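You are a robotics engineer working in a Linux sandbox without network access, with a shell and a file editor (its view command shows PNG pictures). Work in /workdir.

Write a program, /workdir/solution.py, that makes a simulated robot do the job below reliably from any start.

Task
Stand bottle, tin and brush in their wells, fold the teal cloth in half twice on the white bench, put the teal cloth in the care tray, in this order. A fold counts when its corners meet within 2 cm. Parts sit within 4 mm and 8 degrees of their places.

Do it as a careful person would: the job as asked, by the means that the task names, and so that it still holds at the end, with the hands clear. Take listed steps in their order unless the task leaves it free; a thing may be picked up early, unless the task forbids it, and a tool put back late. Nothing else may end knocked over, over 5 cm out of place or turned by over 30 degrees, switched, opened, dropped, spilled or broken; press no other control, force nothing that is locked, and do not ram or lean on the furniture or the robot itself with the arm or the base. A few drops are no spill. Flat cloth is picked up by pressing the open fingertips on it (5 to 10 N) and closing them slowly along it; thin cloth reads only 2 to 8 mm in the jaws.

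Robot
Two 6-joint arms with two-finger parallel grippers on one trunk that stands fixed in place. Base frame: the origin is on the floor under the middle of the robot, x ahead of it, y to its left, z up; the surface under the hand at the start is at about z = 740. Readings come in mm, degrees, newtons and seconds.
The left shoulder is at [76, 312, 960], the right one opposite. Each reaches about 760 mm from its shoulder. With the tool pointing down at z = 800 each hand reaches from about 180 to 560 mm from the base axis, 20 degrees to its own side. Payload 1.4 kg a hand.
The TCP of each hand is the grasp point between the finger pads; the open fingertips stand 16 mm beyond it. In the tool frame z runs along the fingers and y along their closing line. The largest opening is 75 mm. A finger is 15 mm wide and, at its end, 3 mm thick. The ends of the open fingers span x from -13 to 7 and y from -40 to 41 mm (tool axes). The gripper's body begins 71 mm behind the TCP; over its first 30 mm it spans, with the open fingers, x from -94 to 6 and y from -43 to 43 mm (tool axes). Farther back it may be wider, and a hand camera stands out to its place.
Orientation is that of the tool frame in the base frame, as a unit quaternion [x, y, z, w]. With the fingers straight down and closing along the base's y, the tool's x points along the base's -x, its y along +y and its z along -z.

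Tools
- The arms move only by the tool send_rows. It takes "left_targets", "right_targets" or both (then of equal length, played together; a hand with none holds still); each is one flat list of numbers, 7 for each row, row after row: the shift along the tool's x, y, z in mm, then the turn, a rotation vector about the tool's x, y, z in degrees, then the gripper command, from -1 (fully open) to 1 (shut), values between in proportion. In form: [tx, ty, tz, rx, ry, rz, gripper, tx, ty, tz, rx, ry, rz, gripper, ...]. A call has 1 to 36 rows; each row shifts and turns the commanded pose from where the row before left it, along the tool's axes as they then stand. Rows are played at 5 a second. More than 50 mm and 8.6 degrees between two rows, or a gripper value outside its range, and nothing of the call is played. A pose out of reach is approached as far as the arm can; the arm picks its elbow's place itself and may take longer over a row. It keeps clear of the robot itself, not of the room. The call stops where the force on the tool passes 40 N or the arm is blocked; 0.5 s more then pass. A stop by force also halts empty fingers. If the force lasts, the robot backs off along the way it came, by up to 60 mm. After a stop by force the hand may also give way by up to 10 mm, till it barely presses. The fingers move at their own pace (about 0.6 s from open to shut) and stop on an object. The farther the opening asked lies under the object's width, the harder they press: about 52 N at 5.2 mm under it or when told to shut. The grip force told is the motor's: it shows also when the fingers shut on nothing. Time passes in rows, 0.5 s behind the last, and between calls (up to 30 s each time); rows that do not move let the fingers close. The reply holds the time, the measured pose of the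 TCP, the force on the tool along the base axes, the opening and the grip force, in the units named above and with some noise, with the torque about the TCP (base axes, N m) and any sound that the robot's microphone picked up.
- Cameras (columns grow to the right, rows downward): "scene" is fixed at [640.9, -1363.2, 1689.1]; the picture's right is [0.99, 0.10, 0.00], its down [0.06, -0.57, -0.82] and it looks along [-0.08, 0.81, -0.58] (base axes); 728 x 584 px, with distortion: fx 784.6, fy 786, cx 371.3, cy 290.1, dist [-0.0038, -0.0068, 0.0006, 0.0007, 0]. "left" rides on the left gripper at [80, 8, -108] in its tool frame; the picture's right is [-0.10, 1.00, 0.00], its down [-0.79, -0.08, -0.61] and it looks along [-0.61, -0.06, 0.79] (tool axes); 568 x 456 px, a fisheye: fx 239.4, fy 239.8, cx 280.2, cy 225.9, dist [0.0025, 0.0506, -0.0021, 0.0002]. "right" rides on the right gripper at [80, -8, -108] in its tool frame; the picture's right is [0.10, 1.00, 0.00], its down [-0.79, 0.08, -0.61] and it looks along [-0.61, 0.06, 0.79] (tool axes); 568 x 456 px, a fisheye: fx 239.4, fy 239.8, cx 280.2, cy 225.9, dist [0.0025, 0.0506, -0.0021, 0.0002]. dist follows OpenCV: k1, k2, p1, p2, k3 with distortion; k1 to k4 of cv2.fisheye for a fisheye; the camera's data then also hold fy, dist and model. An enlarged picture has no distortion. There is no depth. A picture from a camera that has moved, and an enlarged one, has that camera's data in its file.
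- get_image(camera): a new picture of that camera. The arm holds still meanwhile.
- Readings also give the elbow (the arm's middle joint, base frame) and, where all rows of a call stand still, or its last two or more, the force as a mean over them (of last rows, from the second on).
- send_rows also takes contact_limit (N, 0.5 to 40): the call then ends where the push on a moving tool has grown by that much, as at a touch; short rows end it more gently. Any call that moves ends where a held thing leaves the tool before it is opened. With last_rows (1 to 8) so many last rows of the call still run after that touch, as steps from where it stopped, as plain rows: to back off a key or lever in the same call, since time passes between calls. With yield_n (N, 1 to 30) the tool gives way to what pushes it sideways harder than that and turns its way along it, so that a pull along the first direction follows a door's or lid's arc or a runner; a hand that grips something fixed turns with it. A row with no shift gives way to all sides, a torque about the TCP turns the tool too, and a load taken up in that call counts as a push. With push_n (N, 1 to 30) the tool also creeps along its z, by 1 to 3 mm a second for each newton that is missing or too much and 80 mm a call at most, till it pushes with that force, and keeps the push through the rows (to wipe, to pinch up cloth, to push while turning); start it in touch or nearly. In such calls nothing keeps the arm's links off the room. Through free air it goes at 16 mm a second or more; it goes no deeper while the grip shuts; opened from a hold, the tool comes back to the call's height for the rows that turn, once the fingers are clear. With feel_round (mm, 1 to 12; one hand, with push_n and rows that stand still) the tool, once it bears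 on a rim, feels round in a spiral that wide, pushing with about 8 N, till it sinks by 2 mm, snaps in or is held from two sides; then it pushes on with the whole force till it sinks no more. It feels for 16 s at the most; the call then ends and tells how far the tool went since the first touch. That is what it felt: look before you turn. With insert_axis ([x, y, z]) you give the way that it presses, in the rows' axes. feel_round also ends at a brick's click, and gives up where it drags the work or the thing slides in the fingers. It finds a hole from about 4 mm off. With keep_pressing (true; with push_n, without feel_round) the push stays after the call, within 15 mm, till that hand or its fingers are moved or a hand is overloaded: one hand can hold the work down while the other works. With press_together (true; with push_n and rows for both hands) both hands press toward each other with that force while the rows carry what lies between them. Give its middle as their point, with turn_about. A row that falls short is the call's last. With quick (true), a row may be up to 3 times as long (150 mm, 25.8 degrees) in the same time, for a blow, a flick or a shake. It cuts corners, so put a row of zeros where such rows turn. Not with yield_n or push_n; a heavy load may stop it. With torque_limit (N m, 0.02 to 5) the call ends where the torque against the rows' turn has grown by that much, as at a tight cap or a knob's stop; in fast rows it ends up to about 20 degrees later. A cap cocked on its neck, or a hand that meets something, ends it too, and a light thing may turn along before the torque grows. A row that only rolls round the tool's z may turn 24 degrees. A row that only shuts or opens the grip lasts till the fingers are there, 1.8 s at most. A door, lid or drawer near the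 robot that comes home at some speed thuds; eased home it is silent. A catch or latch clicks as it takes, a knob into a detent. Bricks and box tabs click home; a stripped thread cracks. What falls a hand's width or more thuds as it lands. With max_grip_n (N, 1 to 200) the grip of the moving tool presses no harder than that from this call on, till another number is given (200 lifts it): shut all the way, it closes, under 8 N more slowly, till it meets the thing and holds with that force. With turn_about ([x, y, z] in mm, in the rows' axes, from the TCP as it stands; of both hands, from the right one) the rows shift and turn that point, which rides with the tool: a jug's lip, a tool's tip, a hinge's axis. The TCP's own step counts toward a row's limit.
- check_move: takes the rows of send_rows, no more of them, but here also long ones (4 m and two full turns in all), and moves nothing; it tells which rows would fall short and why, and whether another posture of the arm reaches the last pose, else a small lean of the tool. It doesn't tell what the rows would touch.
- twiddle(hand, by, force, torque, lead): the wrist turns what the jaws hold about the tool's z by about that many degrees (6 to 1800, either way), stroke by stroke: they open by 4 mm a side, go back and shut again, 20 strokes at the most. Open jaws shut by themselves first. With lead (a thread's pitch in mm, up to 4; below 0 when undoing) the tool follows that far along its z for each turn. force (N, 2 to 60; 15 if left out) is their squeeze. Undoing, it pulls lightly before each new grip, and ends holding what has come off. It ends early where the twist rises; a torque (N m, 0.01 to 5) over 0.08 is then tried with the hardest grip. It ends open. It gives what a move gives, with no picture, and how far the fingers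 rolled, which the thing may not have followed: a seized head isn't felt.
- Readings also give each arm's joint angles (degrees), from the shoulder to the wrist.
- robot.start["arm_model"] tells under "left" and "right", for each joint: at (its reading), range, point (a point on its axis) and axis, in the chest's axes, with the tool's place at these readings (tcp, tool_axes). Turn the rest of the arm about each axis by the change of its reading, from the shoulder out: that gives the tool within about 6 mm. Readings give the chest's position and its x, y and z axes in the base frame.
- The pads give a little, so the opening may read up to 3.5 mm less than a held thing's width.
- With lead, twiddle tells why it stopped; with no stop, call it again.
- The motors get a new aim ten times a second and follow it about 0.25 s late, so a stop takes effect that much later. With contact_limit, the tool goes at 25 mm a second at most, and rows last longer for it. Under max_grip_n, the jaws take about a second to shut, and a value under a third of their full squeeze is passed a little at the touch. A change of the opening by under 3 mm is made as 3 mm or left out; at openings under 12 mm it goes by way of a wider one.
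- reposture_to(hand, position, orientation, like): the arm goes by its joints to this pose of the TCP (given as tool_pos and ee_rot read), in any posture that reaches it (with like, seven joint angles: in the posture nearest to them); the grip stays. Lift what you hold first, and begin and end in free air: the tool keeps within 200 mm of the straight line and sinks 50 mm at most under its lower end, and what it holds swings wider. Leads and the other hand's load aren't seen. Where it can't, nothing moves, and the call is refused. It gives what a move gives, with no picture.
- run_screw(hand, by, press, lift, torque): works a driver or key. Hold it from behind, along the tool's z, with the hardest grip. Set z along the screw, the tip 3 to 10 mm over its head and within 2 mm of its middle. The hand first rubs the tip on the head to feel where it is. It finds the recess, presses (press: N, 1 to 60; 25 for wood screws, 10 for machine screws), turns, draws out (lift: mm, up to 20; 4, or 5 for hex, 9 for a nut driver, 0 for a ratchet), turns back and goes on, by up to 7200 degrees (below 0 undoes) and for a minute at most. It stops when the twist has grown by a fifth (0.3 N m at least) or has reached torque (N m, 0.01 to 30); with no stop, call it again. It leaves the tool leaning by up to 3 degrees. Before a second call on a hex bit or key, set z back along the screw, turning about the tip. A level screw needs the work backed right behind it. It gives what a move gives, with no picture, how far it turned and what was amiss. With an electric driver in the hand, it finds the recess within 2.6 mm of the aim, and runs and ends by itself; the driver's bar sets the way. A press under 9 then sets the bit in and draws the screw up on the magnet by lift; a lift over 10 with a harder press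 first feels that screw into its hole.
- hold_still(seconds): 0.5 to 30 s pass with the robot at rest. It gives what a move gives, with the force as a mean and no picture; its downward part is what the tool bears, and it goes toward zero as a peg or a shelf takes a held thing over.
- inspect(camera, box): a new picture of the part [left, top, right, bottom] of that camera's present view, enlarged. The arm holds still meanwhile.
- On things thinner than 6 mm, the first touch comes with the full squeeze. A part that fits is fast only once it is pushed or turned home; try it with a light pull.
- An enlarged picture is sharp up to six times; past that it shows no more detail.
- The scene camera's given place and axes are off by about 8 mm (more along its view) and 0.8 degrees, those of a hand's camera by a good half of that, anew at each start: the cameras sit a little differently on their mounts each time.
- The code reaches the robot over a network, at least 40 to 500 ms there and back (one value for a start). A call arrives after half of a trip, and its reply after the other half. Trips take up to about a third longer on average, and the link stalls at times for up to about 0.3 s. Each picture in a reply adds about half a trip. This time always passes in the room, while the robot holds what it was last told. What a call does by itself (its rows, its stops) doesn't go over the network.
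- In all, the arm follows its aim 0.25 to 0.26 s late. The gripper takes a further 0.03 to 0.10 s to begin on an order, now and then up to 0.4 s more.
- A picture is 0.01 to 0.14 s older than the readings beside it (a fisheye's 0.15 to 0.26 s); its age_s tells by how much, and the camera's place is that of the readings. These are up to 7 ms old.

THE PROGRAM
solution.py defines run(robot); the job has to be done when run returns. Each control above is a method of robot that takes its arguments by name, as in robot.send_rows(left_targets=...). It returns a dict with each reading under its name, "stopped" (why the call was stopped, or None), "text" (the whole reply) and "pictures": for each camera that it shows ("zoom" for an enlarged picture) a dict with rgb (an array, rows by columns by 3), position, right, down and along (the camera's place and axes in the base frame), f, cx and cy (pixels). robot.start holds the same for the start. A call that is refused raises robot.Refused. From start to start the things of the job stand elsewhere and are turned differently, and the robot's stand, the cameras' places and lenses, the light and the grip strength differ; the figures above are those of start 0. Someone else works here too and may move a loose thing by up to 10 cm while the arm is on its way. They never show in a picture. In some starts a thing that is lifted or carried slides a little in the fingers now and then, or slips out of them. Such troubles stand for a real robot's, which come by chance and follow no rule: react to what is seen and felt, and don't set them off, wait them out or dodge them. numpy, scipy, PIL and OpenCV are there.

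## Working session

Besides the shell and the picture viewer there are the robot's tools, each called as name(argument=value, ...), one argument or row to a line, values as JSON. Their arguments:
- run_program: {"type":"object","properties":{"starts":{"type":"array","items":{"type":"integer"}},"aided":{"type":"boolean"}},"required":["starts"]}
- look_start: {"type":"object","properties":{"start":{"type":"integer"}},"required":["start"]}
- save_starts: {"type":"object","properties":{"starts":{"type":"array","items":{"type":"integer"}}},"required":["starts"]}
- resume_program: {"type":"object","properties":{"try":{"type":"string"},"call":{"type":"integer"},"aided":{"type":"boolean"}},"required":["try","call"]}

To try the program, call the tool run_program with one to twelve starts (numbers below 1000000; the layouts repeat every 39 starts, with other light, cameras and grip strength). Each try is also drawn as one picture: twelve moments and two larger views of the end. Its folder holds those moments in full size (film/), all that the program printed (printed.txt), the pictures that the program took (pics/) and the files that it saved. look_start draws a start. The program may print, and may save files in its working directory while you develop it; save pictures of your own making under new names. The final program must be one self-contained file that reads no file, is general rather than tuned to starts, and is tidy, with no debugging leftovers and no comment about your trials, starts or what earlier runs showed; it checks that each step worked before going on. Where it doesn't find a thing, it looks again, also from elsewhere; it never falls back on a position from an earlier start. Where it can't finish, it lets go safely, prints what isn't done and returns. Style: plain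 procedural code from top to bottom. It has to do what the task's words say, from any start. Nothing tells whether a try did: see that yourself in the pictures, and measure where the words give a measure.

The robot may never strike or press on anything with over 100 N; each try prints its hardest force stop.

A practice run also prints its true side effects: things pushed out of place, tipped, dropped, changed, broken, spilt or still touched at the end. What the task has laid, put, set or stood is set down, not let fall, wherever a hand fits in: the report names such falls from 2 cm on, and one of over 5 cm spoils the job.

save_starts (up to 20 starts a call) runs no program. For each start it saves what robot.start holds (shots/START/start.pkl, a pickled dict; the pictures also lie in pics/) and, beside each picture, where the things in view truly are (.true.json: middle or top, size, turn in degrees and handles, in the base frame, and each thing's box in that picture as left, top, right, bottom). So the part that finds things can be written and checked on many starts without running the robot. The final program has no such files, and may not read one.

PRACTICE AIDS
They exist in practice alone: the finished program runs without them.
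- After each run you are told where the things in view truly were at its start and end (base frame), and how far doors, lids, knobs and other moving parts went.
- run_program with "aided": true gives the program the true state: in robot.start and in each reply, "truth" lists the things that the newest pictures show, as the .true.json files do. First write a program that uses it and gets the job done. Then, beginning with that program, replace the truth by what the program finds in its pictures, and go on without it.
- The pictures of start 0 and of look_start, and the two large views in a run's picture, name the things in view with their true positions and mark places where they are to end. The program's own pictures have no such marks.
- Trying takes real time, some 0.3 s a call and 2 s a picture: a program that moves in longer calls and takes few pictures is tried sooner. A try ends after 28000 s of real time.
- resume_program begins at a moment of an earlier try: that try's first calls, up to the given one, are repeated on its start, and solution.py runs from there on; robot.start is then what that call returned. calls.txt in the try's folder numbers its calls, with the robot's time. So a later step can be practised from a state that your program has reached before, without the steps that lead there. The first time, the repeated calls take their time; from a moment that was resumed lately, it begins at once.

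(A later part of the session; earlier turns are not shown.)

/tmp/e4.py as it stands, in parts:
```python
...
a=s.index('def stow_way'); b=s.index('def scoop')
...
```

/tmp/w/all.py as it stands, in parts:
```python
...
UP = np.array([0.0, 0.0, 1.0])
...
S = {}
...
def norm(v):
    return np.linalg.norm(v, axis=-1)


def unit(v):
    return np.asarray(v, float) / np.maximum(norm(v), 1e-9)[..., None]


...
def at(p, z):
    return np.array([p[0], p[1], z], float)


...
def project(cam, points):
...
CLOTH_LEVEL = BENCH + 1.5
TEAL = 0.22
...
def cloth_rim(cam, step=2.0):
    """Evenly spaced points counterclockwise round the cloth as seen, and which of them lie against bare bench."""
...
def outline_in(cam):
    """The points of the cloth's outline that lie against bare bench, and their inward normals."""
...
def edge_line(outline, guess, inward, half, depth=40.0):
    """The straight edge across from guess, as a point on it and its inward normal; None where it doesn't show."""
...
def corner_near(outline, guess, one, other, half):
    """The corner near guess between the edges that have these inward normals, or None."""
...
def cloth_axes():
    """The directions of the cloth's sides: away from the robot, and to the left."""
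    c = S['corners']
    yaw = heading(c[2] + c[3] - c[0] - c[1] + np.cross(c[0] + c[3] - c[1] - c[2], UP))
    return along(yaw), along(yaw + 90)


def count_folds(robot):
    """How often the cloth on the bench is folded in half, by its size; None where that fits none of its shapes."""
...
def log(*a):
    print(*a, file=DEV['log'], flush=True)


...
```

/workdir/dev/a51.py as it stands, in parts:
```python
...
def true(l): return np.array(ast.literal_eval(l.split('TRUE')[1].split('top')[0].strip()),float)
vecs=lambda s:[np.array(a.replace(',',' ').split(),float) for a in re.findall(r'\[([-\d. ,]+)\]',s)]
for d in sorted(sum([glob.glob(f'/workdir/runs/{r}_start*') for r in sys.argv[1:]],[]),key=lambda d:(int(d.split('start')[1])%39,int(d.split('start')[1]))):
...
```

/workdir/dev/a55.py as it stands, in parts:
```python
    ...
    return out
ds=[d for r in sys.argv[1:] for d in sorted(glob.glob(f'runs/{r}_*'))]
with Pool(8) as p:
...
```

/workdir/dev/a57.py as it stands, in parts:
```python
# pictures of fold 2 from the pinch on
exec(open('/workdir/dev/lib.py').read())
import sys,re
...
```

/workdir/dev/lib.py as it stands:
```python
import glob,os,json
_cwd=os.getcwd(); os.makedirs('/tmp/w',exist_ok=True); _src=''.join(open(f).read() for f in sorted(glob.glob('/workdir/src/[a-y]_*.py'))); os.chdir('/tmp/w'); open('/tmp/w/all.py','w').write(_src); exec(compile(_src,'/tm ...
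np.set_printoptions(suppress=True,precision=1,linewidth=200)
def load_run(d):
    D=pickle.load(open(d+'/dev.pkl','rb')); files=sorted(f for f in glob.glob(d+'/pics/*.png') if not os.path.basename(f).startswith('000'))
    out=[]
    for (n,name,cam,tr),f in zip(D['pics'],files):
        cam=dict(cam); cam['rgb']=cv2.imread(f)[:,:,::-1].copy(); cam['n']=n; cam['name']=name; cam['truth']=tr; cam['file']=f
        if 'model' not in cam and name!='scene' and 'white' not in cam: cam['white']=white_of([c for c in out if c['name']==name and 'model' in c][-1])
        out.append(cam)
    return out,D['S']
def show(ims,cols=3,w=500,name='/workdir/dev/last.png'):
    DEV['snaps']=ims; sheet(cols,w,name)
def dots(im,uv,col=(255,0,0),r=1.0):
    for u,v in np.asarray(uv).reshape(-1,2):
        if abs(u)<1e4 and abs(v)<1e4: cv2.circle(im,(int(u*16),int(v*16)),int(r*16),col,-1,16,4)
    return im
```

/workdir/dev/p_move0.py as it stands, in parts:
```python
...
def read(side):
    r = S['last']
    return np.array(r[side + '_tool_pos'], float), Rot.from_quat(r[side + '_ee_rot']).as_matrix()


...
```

View /workdir/dev/last.png

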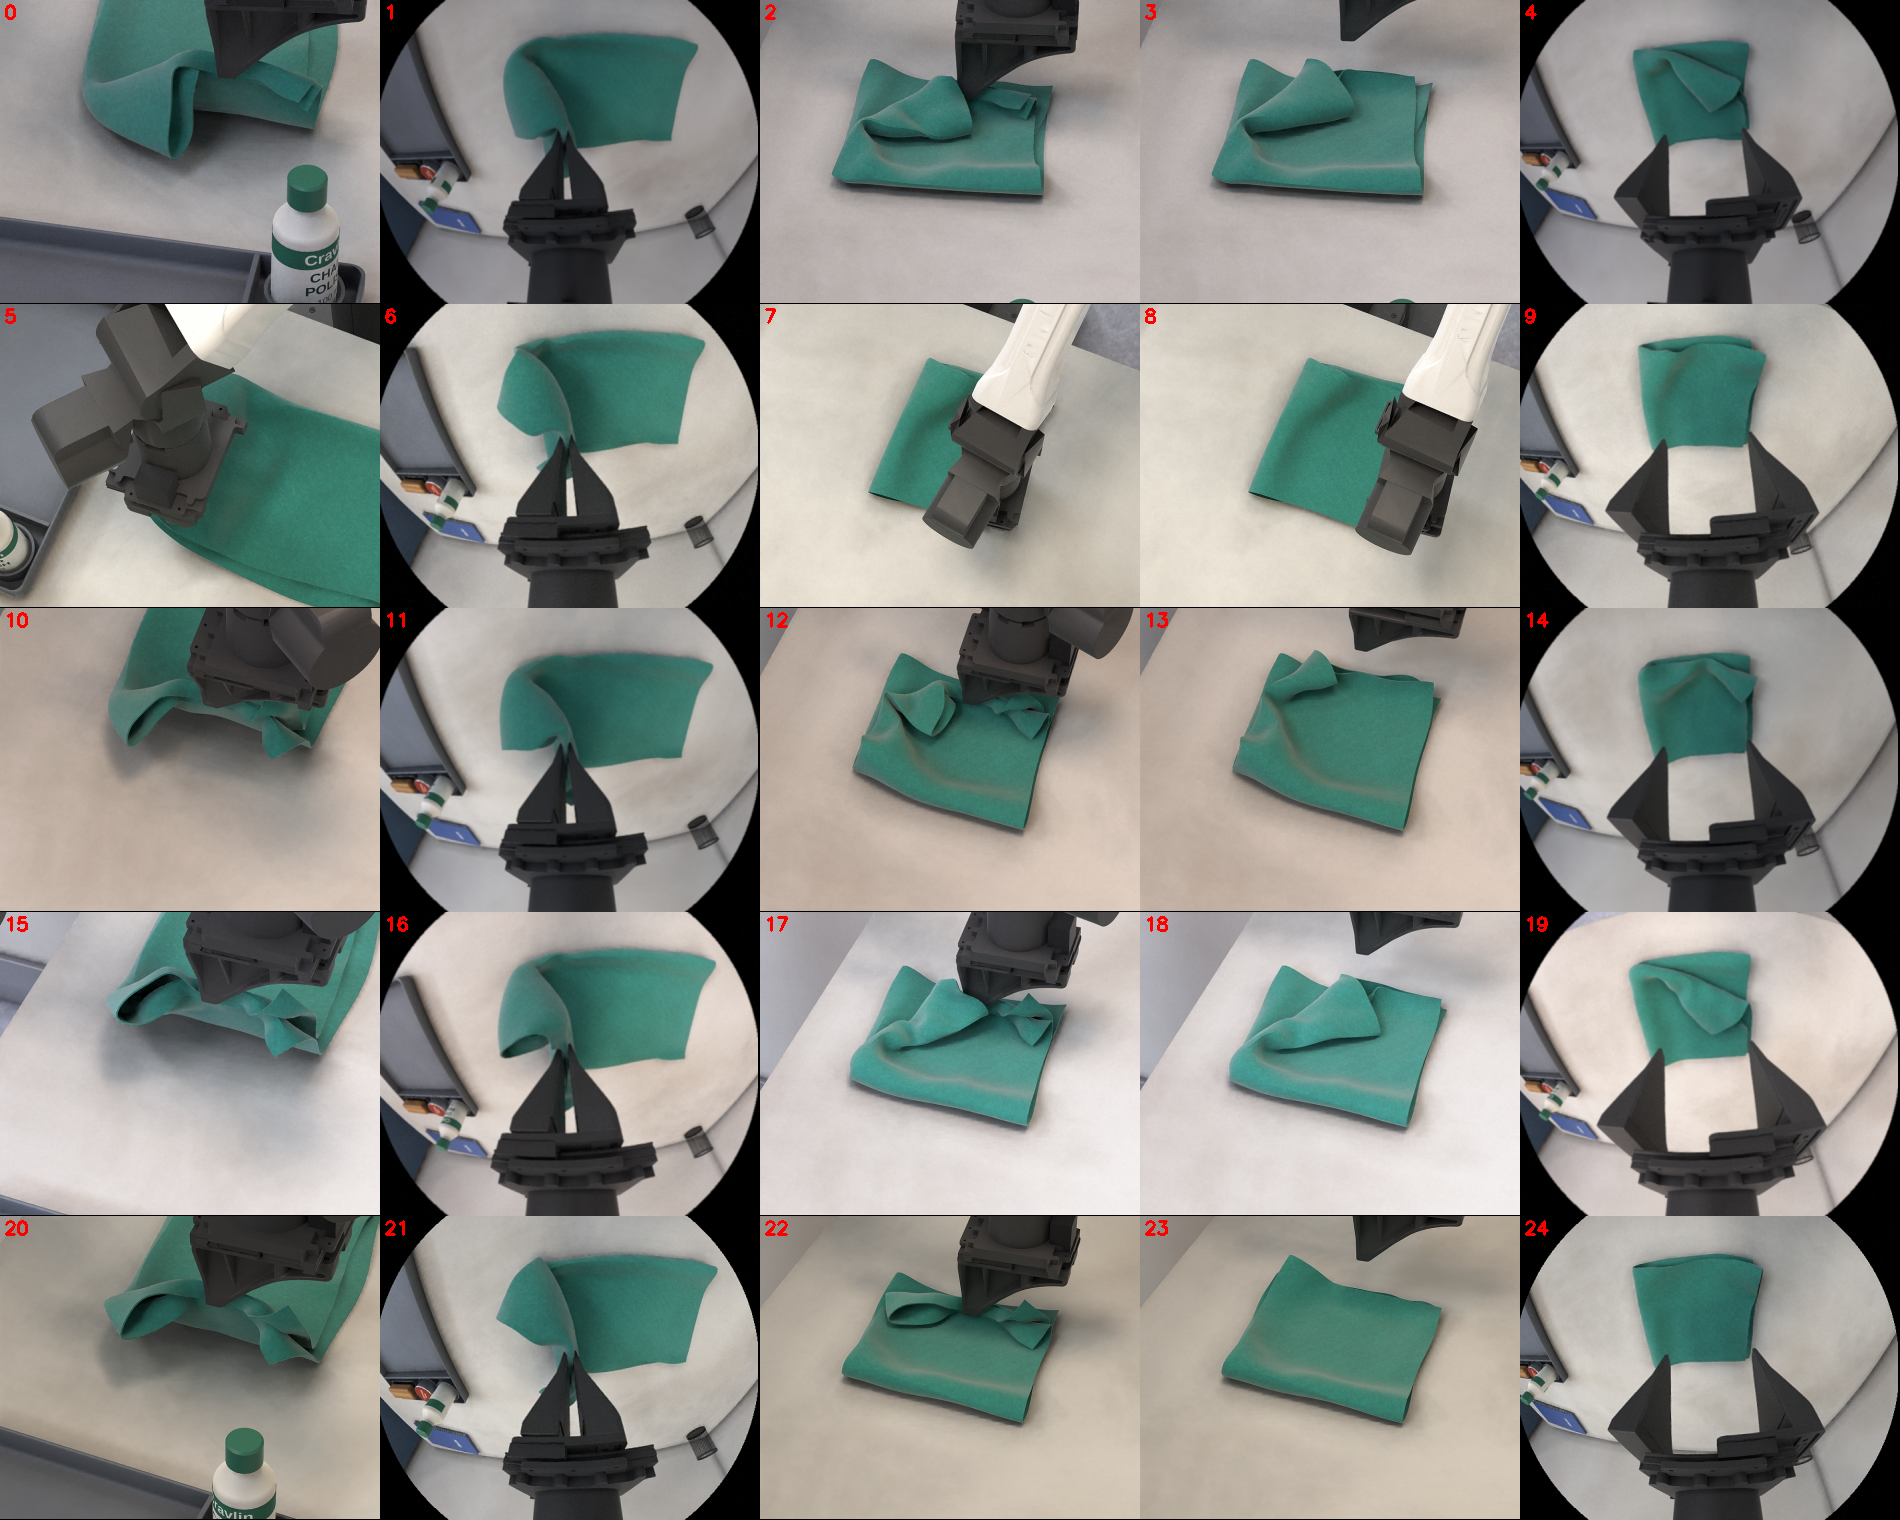

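```bash
cd /workdir && for s in 3 4 27 30; do echo == $s; k=$(grep -n "^LIFT" runs/062_start$s/log.txt | head -1 | cut -d: -f1); sed -n "$((k-27)),$((k+12))p" runs/062_start$s/log.txt | grep -v picture | cut -c1-190; done
```

```text
== 3
measured 0 [[299, 284], [311, -55], [480, -43], [466, 301]] [340.8 169.2 344.4 167.2]
   TRUE [[468, 296, 750], [476, -40, 751], [480, -44, 741], [461, 301, 741]] top 761.0 open 0.52 d03 12 d12 11 d01 335 d23 345 d02 339 d13 341
  #285 t346.4 l n1 p[ 252.8  299.4 1005. ] d[ 1.6 -0.4  3.4] dR[ 0.  -0.3  0. ] F[1.4 1.2 1.2] w74.7 g0.1  
  #286 t348.5 r n7 p[ 203.2 -420.7 1002.6] d[-2.4  1.5  2.5] dR[-0.4 -0.4 -0.2] F[ 4.3 -1.8  2.7] w23.6 g0.0  
  #287 t352.9 l n18 p[402.  -27.4 810.1] d[2.5 0.9 6.7] dR[-0.3 -0.3  0.1] F[ 8.6 -8.  -0.5] w74.7 g0.1  
  #288 t353.7 l n1 p[400.7 -28.3 809.4] d[ 0.6 -0.2  4. ] dR[-0.1 -0.2 -0. ] F[ 0.4 -0.1  0.8] w74.7 g0.2  
STILL 445 0 0
edge [ 0.1 -2.   0. ]
  #291 t355.5 l n1 p[400.1 -27.4 806.2] d[-0.1  0.7  0.9] dR[ 0.  -0.1  0. ] F[1.  0.6 0.1] w45.6 g0.1  
  #292 t356.8 l n3 p[401.3 -29.8 766.2] d[1.7 0.9 3.9] dR[-0.2  0.2  0. ] F[ 6.  -6.  -0.5] w45.6 g0.1  
  #293 t357.7 l n1 p[398.9 -32.2 763.4] d[ 0.9 -0.6  4.4] dR[-0.1 -0.  -0.2] F[-1.5  1.5  1.1] w45.6 g0.0  
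  #294 t358.6 l n1 p[399.4 -31.2 761.9] d[ 0.8 -0.8  3.8] dR[-0.  -0.2 -0.4] F[ 1.4 -0.7  1.1] w45.6 g0.0  
  #295 t360.7 l n7 p[401.4 -30.1 759.4] d[2.7 0.3 1.2] dR[-0.1 -0.4 -0.3] F[-1.8  0.8  8.7] w45.9 g0.8 {'push_n': 10} 
pressed [(array([1.9, 0.6, 1.1]), array([-0. , -0.4,  0.1]))]
  #296 t363.6 l n11 p[404.2 -18.9 760.1] d[  3.9 -20.7  -0.2] dR[-3.6 -0.9 -0.7] F[ 4.4 -6.2 11. ] w4.3 g57.9 {'push_n': 10} 
PINCH [(4.3, 57.9, 4.4)] [np.float64(29.6)]
  #297 t364.9 l n3 p[404.6 -18.2 760.6] d[  0.3   0.7 -23.5] dR[-0.  -0.   0.1] F[ 3.4 -5.6  3.7] w4.3 g57.8  
  #298 t366.0 l n2 p[403.7  -8.5 760.6] d[ -0.9  10.2 -34.9] dR[1.8 0.7 0.6] F[ 1.2 -1.6  0.5] w4.3 g57.8  
  #299 t367.1 l n2 p[398.8  -0.4 762. ] d[-5.1  7.9 -9.8] dR[1.7 1.5 0.3] F[ 0.4 -0.7 -0.3] w4.3 g58.1  
  #300 t368.1 l n2 p[398.6  -0.  774.2] d[-5.2  8.2 -9.5] dR[1.9 1.6 0.3] F[-1.9  2.  -0.4] w4.3 g58.0  
  #301 t369.3 l n2 p[399.6   1.7 801.9] d[1.1 1.8 0.1] dR[0.1 0.1 0.1] F[-2.9  1.9 -0.9] w4.3 g57.8  
  #302 t370.5 l n2 p[409.2  11.8 826.9] d[ 4.6  1.3 10. ] dR[ 0.4 -1.3  0.1] F[ 7.9 -6.1  0.3] w4.3 g57.8  
LIFT 62 4.4
  #304 t373.1 l n8 p[407.9 100.  838.7] d[1.8 2.6 2.7] dR[ 0.9 -0.5 -0.1] F[ 2.  -1.   0.9] w4.3 g57.9  
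dragged2 [474.6 301.2 741.5] (array([396.8, 287.8, 741.5]), array([ 0.1, -1. , -0. ])) [466.7 291.  740. ]
   TRUE [[466, 292, 751], [469, 72, 827], [458, 61, 799], [460, 297, 741]] top 845.0 open 0.35 d03 13 d12 32 d01 233 d23 243 d02 236 d13 241
SCENE [462.7 293.5 749. ] 69.955604136883
  #306 t376.4 l n11 p[398.6 247.6 772.8] d[ 4.3  0.2 11.4] dR[ 0.3 -1.2 -0.3] F[-0.1 -0.1  3.9] w4.3 g58.0  
landed [  6.5 -36.4  16.8]
  #307 t377.3 l n1 p[396.6 252.4 769.1] d[ 3.6  2.9 11.8] dR[ 0.4 -1.1 -0.3] F[-3.3  0.7  3.5] w4.7 g58.2  
  #308 t378.2 l n1 p[397.3 251.5 769.4] d[ 3.9  4.1 13. ] dR[ 0.6 -1.1 -0.3] F[-0.6  0.5  3. ] w4.7 g57.9  
release [398.3 251.7 753.4] 4.7
  #310 t379.6 l n1 p[398.3 251.3 766.2] d[4.9 3.9 9.8] dR[ 0.4 -1.  -0.3] F[-0.2  0.5  1. ] w24.5 g0.0  
== 4
  #289 t366.8 l n19 p[ 321.2  299.8 1002. ] d[ 1.1 -0.2  2. ] dR[-0.1 -0.2 -0.5] F[ 1.3 -0.3  0.9] w23.8 g0.1  
  #289 t366.8 r n19 p[ 235.5 -378.8 1000.7] d[3.1 1.5 0.6] dR[ 0.3 -0.7  0.5] F[ 2.6 -0.6  2. ] w23.8 g0.1  
measured 0 [[296, 305], [315, -61], [497, -45], [460, 296]] [367.1 183.3 344.  164.4]
   TRUE [[463, 290, 751], [477, -45, 751], [484, -48, 741], [461, 295, 741]] top 760.0 open 0.53 d03 11 d12 13 d01 335 d23 344 d02 339 d13 341
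  #292 t368.9 l n1 p[ 321.2  300.  1002. ] d[0.8 0.1 1.4] dR[-0.1 -0.1 -0.4] F[ 1.8 -0.2  1. ] w74.6 g0.0  
  #293 t373.3 l n17 p[418.8 -33.8 808.5] d[ 0.5 -2.7  5.3] dR[-0.2 -0.2 -0. ] F[ 8.5 -8.1 -0.1] w74.6 g0.1  
  #294 t374.2 l n1 p[418.  -33.5 807.9] d[-0.4 -1.6  3.1] dR[-0.1 -0.  -0. ] F[ 1.1 -0.3  0.3] w74.6 g0.1  
STILL 221 0 0
edge [ 0.3 -4.8  0. ]
  #297 t376.2 l n1 p[418.2 -33.8 807.1] d[-0.2 -1.9  2.3] dR[-0.1 -0.  -0. ] F[ 1.4 -1.9  0.2] w45.6 g0.1  
  #298 t377.6 l n3 p[417.3 -36.1 766.1] d[-1.3  0.3  4. ] dR[-0.4  0.2  0.1] F[-6.4  6.6  0.9] w45.6 g0.1  
  #299 t378.5 l n1 p[418.5 -35.7 762.3] d[-1.2  0.9  3.5] dR[-0.3  0.1  0.2] F[-5.2  5.8  0.6] w45.6 g0.2  
  #300 t380.6 l n7 p[420.1 -35.4 761.4] d[0.3 1.2 2.7] dR[-0.2  0.1  0.1] F[-2.5  2.9  7.3] w45.8 g0.5 {'push_n': 10} 
pressed [(array([1.5, 0.9, 3.3]), array([-0.1, -0.1,  0. ]))]
  #301 t384.1 l n11 p[424.2 -23.6 761.3] d[  5.9 -19.9  -0.7] dR[-3.9 -1.1 -0.7] F[-2.9 -1.3 11.2] w4.3 g50.4 {'push_n': 10} 
PINCH [(4.3, 50.4, 4.1)] [np.float64(30.3)]
  #302 t385.5 l n3 p[424.3 -20.9 762.5] d[  0.1   2.7 -22.7] dR[0.4 0.1 0.1] F[-0.2 -2.1  3.4] w4.3 g50.2  
  #303 t386.6 l n2 p[422.1 -11.  762.9] d[ -2.2  12.6 -33.9] dR[2.7 0.7 0.4] F[-2.1  0.5  0.7] w4.3 g50.1  
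  #304 t387.8 l n2 p[418.9  -7.3 766.8] d[-3.2  3.7 -7.9] dR[1.1 1.  0.1] F[-4.7  3.2 -1.8] w4.3 g50.3  
  #305 t389.1 l n3 p[419.5  -4.5 799.4] d[ 0.6  2.9 -2.2] dR[ 0.3 -0.1  0. ] F[ 6.3 -6.2 -2.6] w4.3 g49.7  
  #306 t390.2 l n2 p[428.6   8.8 822.7] d[4.2 3.  6.4] dR[ 0.2 -1.4  0.1] F[-4.9  3.8 -0.9] w4.3 g50.3  
LIFT 51 4.1
  #308 t393.1 l n9 p[405.4  89.3 836.8] d[2.1 1.5 0.8] dR[ 0.8 -0.8  0.2] F[ 6.7 -5.3  1. ] w4.3 g50.2  
dragged2 [472.3 287.9 741.5] (array([392.9, 275.8, 741.5]), array([ 0.1, -1. , -0. ])) [461.6 281.7 740. ]
   TRUE [[465, 281, 751], [455, 71, 815], [461, 75, 807], [462, 285, 741]] top 844.0 open 0.37 d03 11 d12 11 d01 220 d23 220 d02 213 d13 227
SCENE [460.3 280.7 749. ] 68.91711377197154
  #310 t396.4 l n11 p[396.1 238.5 771. ] d[4.5 1.6 9.8] dR[ 0.7 -1.2 -0.1] F[-3.1  1.3  2.8] w4.3 g49.5  
landed [  5.6 -34.8  15.1]
  #311 t397.3 l n1 p[395.5 239.2 768.9] d[ 5.3  1.7 10.3] dR[ 0.5 -1.6 -0.1] F[-7.3  1.2  4.4] w4.3 g50.2  
release [396.6 239.3 752.9] 4.3
  #313 t403.4 l n1 p[395.  239.6 765. ] d[4.8 2.1 6.4] dR[ 0.5 -1.3  0.1] F[-0.7  1.3  0.2] w24.5 g0.1  
  #314 t407.4 l n16 p[390.2 283.9 808. ] d[ 0.4 -0.5  1.9] dR[ 0.2 -0.3  0.4] F[-3.  -0.8 -1.2] w24.5 g0.1  
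== 27
measured 0 [[295, 292], [312, -63], [482, -51], [460, 294]] [356.9 170.4 346.7 165.5]
   TRUE [[463, 288, 751], [474, -48, 752], [482, -51, 741], [461, 292, 741]] top 760.0 open 0.53 d03 11 d12 14 d01 336 d23 344 d02 340 d13 340
  #297 t414.2 l n1 p[ 320.6  300.4 1003.3] d[0.1 0.3 2.2] dR[-0.1 -0.1 -0.3] F[ 0.6 -0.4 -0.4] w74.9 g0.1  
  #298 t418.4 l n17 p[403.2 -37.6 809.6] d[ 1.2 -1.1  6.9] dR[-0.3  0.  -0. ] F[-7.6  6.3 -0.4] w74.9 g0.0  
  #299 t419.5 l n1 p[403.2 -37.7 809.4] d[ 0.9 -0.9  4.6] dR[-0.2 -0.1 -0. ] F[-2.2  1.1  0.3] w74.9 g0.0  
STILL 205 0 0
edge [ 0.1 -2.2  0. ]
  #302 t421.9 l n1 p[404.  -38.1 808.7] d[ 1.7 -1.3  3.9] dR[-0.2 -0.1  0.1] F[-0.2 -0.7  1. ] w45.9 g0.0  
  #303 t423.3 l n3 p[402.7 -38.9 766.9] d[0.5 0.2 5.2] dR[-0.6  0.1  0. ] F[-9.8  9.2  0.8] w45.9 g0.0  
  #304 t424.4 l n1 p[403.2 -39.7 762.3] d[ 1.5 -0.4  5. ] dR[-0.5 -0.   0.2] F[-2.8  3.6  0.3] w45.9 g0.1  
  #305 t425.4 l n1 p[401.8 -39.4 760.5] d[ 0.9 -0.4  3.8] dR[-0.4  0.1  0.3] F[ 0.5  1.6 -0.2] w45.9 g0.1  
  #306 t426.4 l n1 p[402.1 -39.  760.4] d[ 0.9 -0.2  2.7] dR[-0.3  0.1  0.4] F[ 1.2 -0.2  0.1] w45.9 g0.0  
  #307 t428.6 l n7 p[403.2 -38.  759. ] d[2.  0.7 1.3] dR[-0.4  0.   0.4] F[ 1.9 -1.2  7.7] w45.9 g0.4 {'push_n': 10} 
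pressed [(array([1.1, 1.1, 1.4]), array([ 0. , -0.1, -0.2]))]
  #308 t431.8 l n11 p[403.9 -24.4 759.4] d[  2.4 -18.    0.1] dR[-3.6 -1.  -0.5] F[ 3.3 -5.3 11.2] w4.0 g57.9 {'push_n': 10} 
PINCH [(4.0, 57.9, 4.1)] [np.float64(32.6)]
  #309 t433.4 l n3 p[402.9 -24.  759.7] d[ -1.    0.4 -23.7] dR[0.2 0.2 0.1] F[-4.4  2.9  5.8] w4.0 g58.2  
  #310 t434.9 l n2 p[401.5 -14.1 760.8] d[ -2.4  10.4 -34.4] dR[2.3 1.3 0.4] F[-7.7  5.6  1.1] w4.0 g57.4  
  #311 t436.1 l n2 p[397.8 -10.2 763.8] d[-3.7  3.9 -8.8] dR[ 1.1  0.7 -0.1] F[-1.6  0.2 -0.1] w4.0 g58.2  
  #312 t437.4 l n2 p[398.4  -9.9 775.9] d[-3.1  4.2 -8.7] dR[ 1.1  0.7 -0.1] F[ 0.3 -0.6 -1.2] w4.0 g58.0  
  #313 t438.6 l n2 p[399.   -7.4 799.7] d[ 0.9  2.6 -1.4] dR[ 0.8 -0.3  0. ] F[-4.9  4.4 -1.5] w4.0 g57.7  
  #314 t439.8 l n2 p[404.5   7.8 816.1] d[1.3 2.8 0.2] dR[ 1.1 -0.9 -0. ] F[-8.7  5.3  0.1] w4.0 g57.9  
LIFT 93 4.1
  #316 t444.0 l n14 p[401.9  -7.5 835.9] d[ 2.   1.1 -0.1] dR[ 1.  -1.2 -0.1] F[ 7.2 -6.7 -0.9] w4.0 g57.9  
dragged2 [486.4 211.4 741.5] (array([390.3, 197. , 741.5]), array([ 0.1, -1. , -0. ])) [466.2 185.1 740. ]
   TRUE [[477, 201, 750], [448, -3, 847], [464, -31, 805], [475, 205, 741]] top 847.0 open 0.38 d03 10 d12 53 d01 228 d23 245 d02 239 d13 235
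SCENE [473.6 202.9 749. ] 75.13651641862555
  #318 t447.8 l n12 p[402.6 161.3 771.7] d[ 4.7  1.6 10.6] dR[ 1.2 -1.4 -0.4] F[ 1.9 -1.4  0.8] w4.0 g58.0  
landed [  5.2 -34.6  15.7]
  #319 t448.8 l n1 p[401.8 163.8 770.6] d[ 5.5  3.6 12.6] dR[ 1.1 -1.7 -0.5] F[-5.7  0.5  2.1] w4.0 g58.1  
  #320 t449.8 l n1 p[400.3 162.6 767.9] d[ 4.8  4.1 12.2] dR[ 1.3 -1.4 -0.5] F[-1.9  1.3  2.7] w4.3 g58.0  
release [401.2 162.8 751.9] 4.3
  #322 t451.6 l n1 p[400.2 162.3 768. ] d[ 4.7  3.8 12.3] dR[ 1.2 -1.4 -0.5] F[-2.2  0.8  2.1] w24.1 g0.1  
== 30
  #291 t409.1 l n16 p[ 321.4  297.6 1002.6] d[ 1.5 -2.5  2.7] dR[-0.  -0.5 -0.3] F[-3.5  0.3 -4.3] w23.8 g0.0  
  #291 t409.1 r n16 p[ 318.5 -299.1 1003.3] d[-1.5  0.9  3.3] dR[ 0.3 -0.   0.2] F[-0.1 -0.2 -0.2] w23.6 g0.2  
measured 0 [[299, 304], [314, -57], [483, -47], [465, 299]] [362.3 169.3 347.6 166. ]
   TRUE [[468, 294, 750], [479, -42, 752], [483, -46, 741], [464, 297, 741]] top 760.0 open 0.53 d03 10 d12 12 d01 336 d23 344 d02 340 d13 340
  #294 t411.6 l n1 p[ 321.   298.4 1002.5] d[ 0.6 -0.9  1.8] dR[ 0.1 -0.2  0.3] F[ 0.4 -0.2  0.7] w74.7 g0.0  
  #295 t416.0 l n17 p[401.7 -31.5 807.3] d[ 1.9 -0.2  4.8] dR[-0.1 -0.2  0.2] F[-10.2   7.3   0.7] w74.7 g0.1  
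  #296 t417.0 l n1 p[401.6 -32.2 807.4] d[ 1.2 -0.8  3.4] dR[-0.2 -0.1  0.1] F[-2.2  1.5  0.7] w74.7 g0.1  
STILL 398 0 0
edge [ 0.1 -1.7  0. ]
  #299 t419.2 l n1 p[401.5 -32.1 806. ] d[ 1.1 -0.7  2. ] dR[-0.1 -0.1  0.1] F[-0.4  0.3  0.1] w45.6 g0.1  
  #300 t420.7 l n3 p[402.4 -33.1 765.7] d[2.6 0.3 4.2] dR[-0.7 -0.5  0.1] F[ 2.  -2.   0.2] w45.6 g0.1  
  #301 t421.7 l n1 p[400.  -32.8 761.4] d[2.3 0.8 3.5] dR[-0.2 -0.3  0. ] F[-4.9  4.   0.1] w45.6 g0.1  
  #302 t423.9 l n7 p[400.6 -33.4 758.7] d[2.9 0.2 0.8] dR[-0.4 -0.4  0. ] F[-4.4  5.6  7.9] w45.6 g0.1 {'push_n': 10} 
pressed [(array([0.7, 0. , 1.2]), array([-0.1,  0. ,  0. ]))]
  #303 t427.1 l n11 p[402.3 -19.4 759. ] d[  3.3 -17.5   0.5] dR[-3.7 -0.5  0.1] F[ 5.3 -6.6 10.6] w5.0 g49.9 {'push_n': 10} 
PINCH [(5.0, 49.9, 4.8)] [np.float64(31.9)]
  #304 t428.5 l n3 p[401.2 -18.1 760.7] d[ -1.1   1.3 -22.3] dR[0.3 0.  0. ] F[ 5.7 -6.   2.8] w4.8 g50.2  
  #305 t429.8 l n2 p[397.4  -8.5 761.5] d[ -5.   11.  -33.7] dR[ 3.1  0.6 -0.1] F[ 0.6 -0.9 -0.6] w4.7 g50.1  
  #306 t431.0 l n2 p[393.6  -5.  765.6] d[-3.8  3.5 -8. ] dR[0.9 1.  0. ] F[ 0.1 -0.6 -2.3] w4.7 g50.0  
  #307 t432.4 l n3 p[395.3  -3.5 800.2] d[ 1.5  1.5 -1.1] dR[ 0.4 -0.2 -0. ] F[-1.1  0.2 -2.1] w4.7 g49.7  
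  #308 t433.7 l n2 p[403.3  11.3 817.9] d[2.1 1.3 1.9] dR[ 0.7 -0.1 -0. ] F[ 7.1 -6.6 -0.7] w4.7 g50.0  
LIFT 94 4.5
  #310 t437.8 l n13 p[398.1  24.3 837.1] d[2.7 2.6 1.1] dR[ 1.1 -0.6  0.2] F[10.1 -6.9 -0.1] w4.7 g49.8  
dragged2 [482.2 244.4 741.5] (array([388.6, 229.2, 741.5]), array([ 0.1, -1. , -0. ])) [468.3 214.6 740. ]
   TRUE [[474, 235, 751], [459, 13, 847], [455, -3, 807], [470, 237, 741]] top 856.0 open 0.37 d03 11 d12 43 d01 242 d23 249 d02 245 d13 248
SCENE [469.6 235.8 749. ] 79.01709579994737
  #312 t441.5 l n12 p[394.9 194.8 768.8] d[5.2 2.2 7.8] dR[ 0.9 -0.8 -0. ] F[-0.4 -0.9  1.7] w4.7 g50.7  
landed [  5.4 -34.2  12.8]
  #313 t442.5 l n1 p[393.5 195.1 768.2] d[5.9 2.4 7.9] dR[ 0.9 -1.3 -0.1] F[-0.5  0.9  0.5] w4.7 g49.7  
release [394.7 195.3 752.2] 4.7
  #315 t444.2 l n1 p[392.7 195.5 767.6] d[5.1 2.8 7.3] dR[ 0.9 -1.1  0. ] F[ 2.  -0.3  1.1] w23.6 g0.0  
  #316 t448.2 l n16 p[389.8 242.3 808.6] d[1.  2.2 2.6] dR[ 0.5 -0.2  0.3] F[ 0.8 -0.1 -2.4] w23.6 g0.1  
```

```bash
cd /workdir && cat > dev/a58.py <<'E'
# fold 2: corner c2 from the hand at hover, and what predicts the final x error
exec(open('/workdir/dev/lib.py').read())
import sys,re,ast
from multiprocessing import Pool
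def true(l): return np.array(ast.literal_eval(l.split('TRUE')[1].split('top')[0].strip()),float)
vecs=lambda s:[np.array(a.replace(',',' ').split(),float) for a in re.findall(r'\[([-\d. ,]+)\]',s)]
def one(d):
    cams,S_=load_run(d); S.clear(); S.update(S_)
    L=open(d+'/log.txt').read().replace('np.float64','').split('\n')
    s=next((k for k,l in enumerate(L) if l.startswith('SCENE')),None)
    if s is None: return None
    m=[k for k in range(s) if L[k].startswith('measured')][-1]
    c=np.array([at(v,CLOTH_LEVEL) for v in vecs(L[m])[:4]])+[.5,0,0]; t=true(L[m+1]); S['corners']=c; ahead,left=cloth_axes()
    e=[k for k in range(m,s) if L[k].startswith('edge')][0]; n=int(re.match(r'  #(\d+)',L[e-1]).group(1))
    cam=[x for x in cams if x['n']==n][0]
    ol=max((outline_in({**cam, 'teal': teal}) for teal in (TEAL, 0.15)), key=lambda o: np.sum(norm(o[0]-c[2])<50))
    h=corner_near(ol,c[2],-ahead,left,22.)
    ln=edge_line(ol,c[2]+25*left,-ahead,25.)
    p=[k for k in range(m,s) if L[k].startswith('pressed')][-1]; pi=[k for k in range(m,s) if L[k].startswith('PINCH')][-1]
    creep=(vecs([l for l in L[p:pi] if l.startswith('  #')][-1])[0]-vecs([l for l in L[:p] if l.startswith('  #')][-1])[0])
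    across=float(L[s].split()[-1])
    j=next(k for k in range(s,len(L)) if L[k].startswith('measured')); f=true(L[j+1])
    js=[k for k in range(s,len(L)) if L[k].startswith('measured')]; f=true(L[js[-1]+1])
    r=next(k for k in range(s,len(L)) if L[k].startswith('release')); rel=vecs(L[r])[0]
    hand3=vecs(L[s])[-1]; i=[k for k in range(s) if L[k].startswith('dragged2')][-1]; t3=true(L[i+1])[3]
    fin=(f[:3]-f[3])@np.array([ahead,left,UP]).T
    return d[5:].replace('start',''),(c[2]-t[2])@ahead,np.nan if h is None else (h-t[2])@ahead,np.nan if ln is None else (ln[0]-t[2])@ahead,(t[1]-t[2])@ahead,t[1][2]-t[2][2],creep@ahead,across,(hand3-t3)@ahead,(rel-hand3)@ahead+across,*fin.ravel()
ds=[d for r in sys.argv[1:] for d in sorted(glob.glob(f'runs/{r}_*'))]
with Pool(8) as p: R=[r for r in p.map(one,ds) if r]
print('run     scene2 hand2 line2 c1x c1z creep across hand3 relerr | c0 | c1 | c2')
for r in R: print(r[0].ljust(8),' '.join('%5.1f'%x for x in r[1:10]),'|',' '.join('%3.0f'%x for x in r[10:]))
pickle.dump(R,open('/tmp/w/a58.pkl','wb'))
E
python3 dev/a58.py 058 062
```

```text
run     scene2 hand2 line2 c1x c1z creep across hand3 relerr | c0 | c1 | c2
058_100    0.5   9.6   7.9  -5.8  11.0   0.8  79.7  -0.6   2.7 |   5  -2   1  -2   6   1   2  -1  10
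058_109    0.5  14.3  11.4  -3.7  12.0   1.2  79.9  -0.1   3.6 |   5  -0   1   2   4   2   4  -1   8
058_113    0.5  10.1   7.8  -5.8  12.0   1.4  79.4  -0.5   3.3 |   6  -5   1 -14   1   2   0 -10  25
058_22    -0.5  16.6  13.7   3.0  10.0   1.5  79.7   4.1   1.9 |   9  -2   2  10   0   9   6  -6  16
058_31     0.5  11.2   9.0  -4.7  11.0   1.5  79.7  -0.3   0.8 |   6  -2   1  -2  11   0   1   3  12
058_35     0.6  14.8  13.9  -4.7  12.0   3.0  70.9  -2.0   3.2 |   1  -4   1   0   6   2   5  -2   9
058_48     1.5  12.7  11.3  -3.8  11.0   2.0  78.1   1.1   2.8 |   8  -2   0   1   7   0   8  -2  10
058_61     1.5  13.7  11.4  -4.8  10.0   3.6  69.5   1.1   0.5 |   9  -3   0   3   6   4   7  -5  16
058_70    -0.5  13.1  10.2  -4.8  11.0   1.4  79.4   1.5   1.3 |   7  -3   0   3   7   0   5  -0   6
058_74     0.5  10.5   9.2  -4.8  11.0   1.4  72.0  -1.6   3.1 |   4  -4   1  -4   4   1  -1  -6  19
058_87     0.5  13.8  11.7  -1.9  11.0   1.9  79.1   5.6   3.5 |  12  -4   1  13  -6   3  11 -12   8
058_9      0.4   8.3   6.7  -4.7  11.0   2.1  79.3   0.1   1.3 |   8  -4   0  -2   2   2   4  -6  13
062_0      0.5   3.3   2.8  -7.9  11.0   2.3  80.4   3.3   2.4 |  12  -4   1   3   4   1   6  -7   5
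062_10     0.6  10.6   8.6  -5.6  13.0   2.5  79.4  -2.0   2.3 |   5  -2   1  -2   4   1  -1  -1   4
062_2      0.5   4.4   4.0  -8.9  13.0   2.0  78.1   0.4   0.7 |   7  -4   1  -4  11   0   2   3   8
062_25     0.5   4.5   4.3  -7.8  10.0   2.5  74.2   2.7   0.6 |  10  -4   1  -2   6   1   4  -1  11
062_27     0.5   3.9   3.2  -7.8  11.0   1.4  75.1  -1.5   0.8 |   6  -4   2  -9   7   2  -5   1   5
062_3      0.6  13.6  11.8  -3.8  10.0   3.4  70.0   2.5   3.4 |  10  -4   1  14   2   2  15  -6  10
062_30     0.5  10.1   8.8  -3.9  11.0   2.2  79.0  -0.4   2.7 |   6  -3   0  -1   5   1   2  -1   7
062_33    -0.5   9.7   7.7  -2.7  12.0   1.6  79.4  -2.6   2.7 |   4   1   2   0   4   2  -1  -3   7
062_34     0.5  18.0  15.3  -4.8  11.0   2.2  75.1   2.6   2.2 |   7  -3   0   7   3   1   8  -5   7
062_4     13.7   8.8   7.5  -6.8  10.0   4.8  68.9  -2.0   2.9 |   5  -4   8 -15   7   1 -13   1   6
062_8      0.5   9.5   7.4  -5.8  12.0   1.9  75.3   3.3   1.7 |  10  -4   1   6   6   1   5  -4   5
```

```bash
cd /workdir && cat > dev/a59.py <<'E'
exec(open('/workdir/dev/lib.py').read())
import sys
ims=[]
for a in sys.argv[1:]:
    d,n=a.split(':'); n=int(n)
    cams,S_=load_run('runs/'+d); S.clear(); S.update(S_)
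    cam=[c for c in cams if c['n']==n][0]; cam.pop('colours',None)
    spot_cloth=lambda robot,rank: cam
    print(count_folds(None),S['corners'])
    o=outline_in(cam)[0]
    im=cam['rgb'].copy(); dots(im,project(cam,cloth_rim(cam)[0]),(255,0,0),1);dots(im,project(cam,o),(0,255,0),1); dots(im,project(cam,S['corners']),(0,0,255),3)
    ims+= [cam['rgb'],im]
show(ims,2,728)
E
python3 dev/a59.py 062_start4:291
```

```text
1 [[296.6 305.4 741.5]
 [315.4 -61.2 741.5]
 [498.  -45.3 741.5]
 [460.7 296.8 741.5]]
```

View /workdir/dev/last.png

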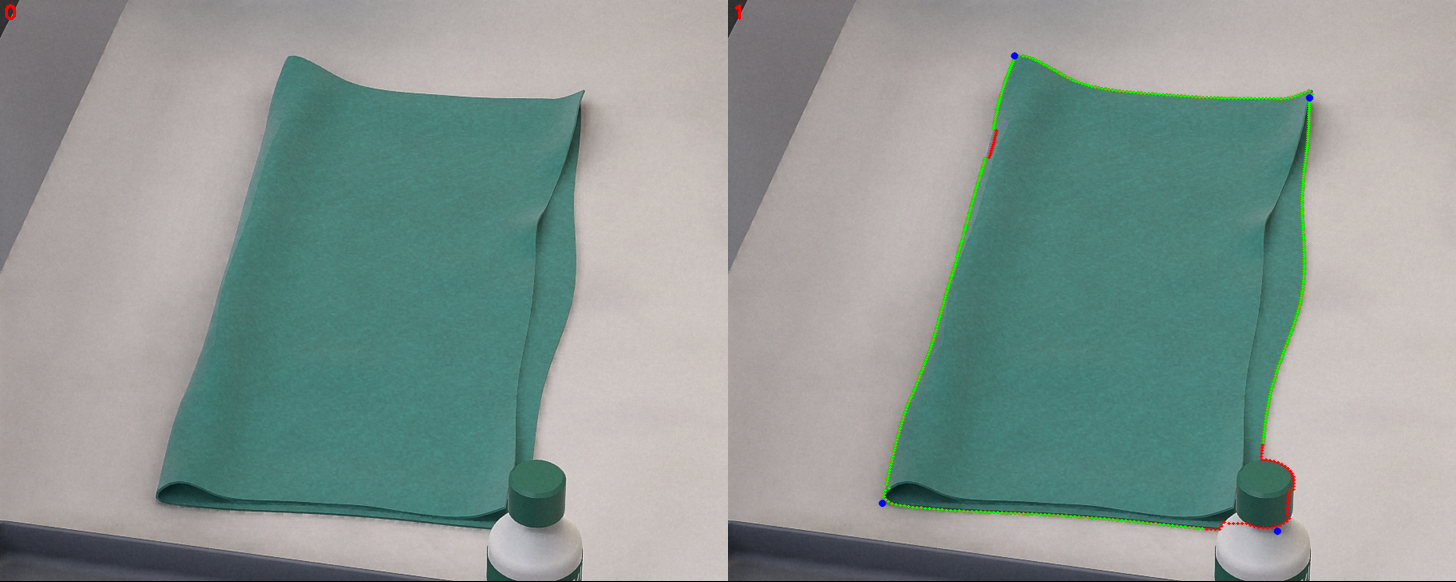

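```bash
cd /workdir && cat > dev/a60.py <<'E'
exec(open('/workdir/dev/lib.py').read())
import sys,re,ast
from multiprocessing import Pool
def true(l): return np.array(ast.literal_eval(l.split('TRUE')[1].split('top')[0].strip()),float)
vecs=lambda s:[np.array(a.replace(',',' ').split(),float) for a in re.findall(r'\[([-\d. ,]+)\]',s)]
def one(d):
    cams,S_=load_run(d); S.clear(); S.update(S_)
    L=open(d+'/log.txt').read().replace('np.float64','').split('\n')
    s=next((k for k,l in enumerate(L) if l.startswith('SCENE')),None)
    if s is None: return None
    m=[k for k in range(s) if L[k].startswith('measured')][-1]
    t=true(L[m+1]); n=int(re.match(r'  #(\d+)',L[m-1]).group(1)); cam=[x for x in cams if x['n']==n][0]
    P,N=outline_in(cam); left=unit(at(t[3]-t[2],0)); ahead=np.cross(left,UP)
    far=(N@-ahead>.85)&(np.abs((P-t[2])@ahead)<40)
    a,x=(P[far]-t[2])@left,(P[far]-t[2])@ahead
    return d[5:].replace('start','').ljust(8)+' '.join('%4.0f'%np.median(x[np.abs(a-q)<8]) if np.any(np.abs(a-q)<8) else '   -' for q in range(10,340,20))
ds=[d for r in sys.argv[1:] for d in sorted(glob.glob(f'runs/{r}_*'))]
with Pool(8) as p:
    for r in p.map(one,ds): print(r)
E
python3 dev/a60.py 058 062
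```

```text
058_100    1    2    2    1    1    3    5    8   10   10    9    7    4    3    3    3    2
058_109    1    2    2    2    2    3    5    9   10   10    9    6    5    4    3    3    3
058_113    1    2    2    2    2    3    6    9   11   11    9    7    5    3    3    3    2
058_22     1    5    4    2    2    3    6    9   11   11    9    7    5    4    6    9   10
058_31     1    2    2    2    1    3    5    8   10   10    9    6    5    3    3    2    1
058_35     2    3    3    3    3    4    6    9   11   11   10    7    5    4    3    3    1
058_48     1    2    2    2    2    3    5    9   10   11    9    7    5    4    3    3    3
058_61     2    2    2    2    2    3    6    8   10   10    9    6    4    3    2    3    3
058_70     0    1    2    1    1    3    5    8   10   11    9    7    5    4    3    3    3
058_74     1    2    2    2    2    3    6    9   11   11    9    7    4    3    3    2    1
058_87     1    2    2    2    2    3    6    9   11   11    9    7    5    4    5    7    8
058_9      1    2    2    1    1    3    5    8   10   10    9    6    4    3    3    3    4
062_0      1    2    3    2    3    4    7   10   11   11   10    7    5    4    4    -    6
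062_10     1    2    2    2    2    3    6    9   11   11    9    7    5    4    3    3    2
062_2      1    3    3    3    3    5    7   10   12   12   10    8    6    4    3    3    1
062_25     2    2    2    2    2    3    6    8   10   10    9    6    4    3    3    5    6
062_27     1    2    2    1    1    3    5    8   10   10    9    6    4    3    3    2    1
062_3      1    2    2    2    2    3    6    9   11   11   10    8    6    4    4    4    5
062_30     1    2    2    2    2    3    6    9   11   11    9    7    5    4    3    3    2
062_33     0    1    1    1    1    2    5    8   10   10    9    7    5    4    3    3    2
062_34     1    2    2    2    2    3    6    8   10   11    9    6    4    3    3    3    -
None
062_4      -    -    -    1    2    3    5    8   10   10    9    6    4    3    3    2    1
062_8      1    2    2    1    1    3    5    8   10   10    9    7    4    3    3    4    5
```

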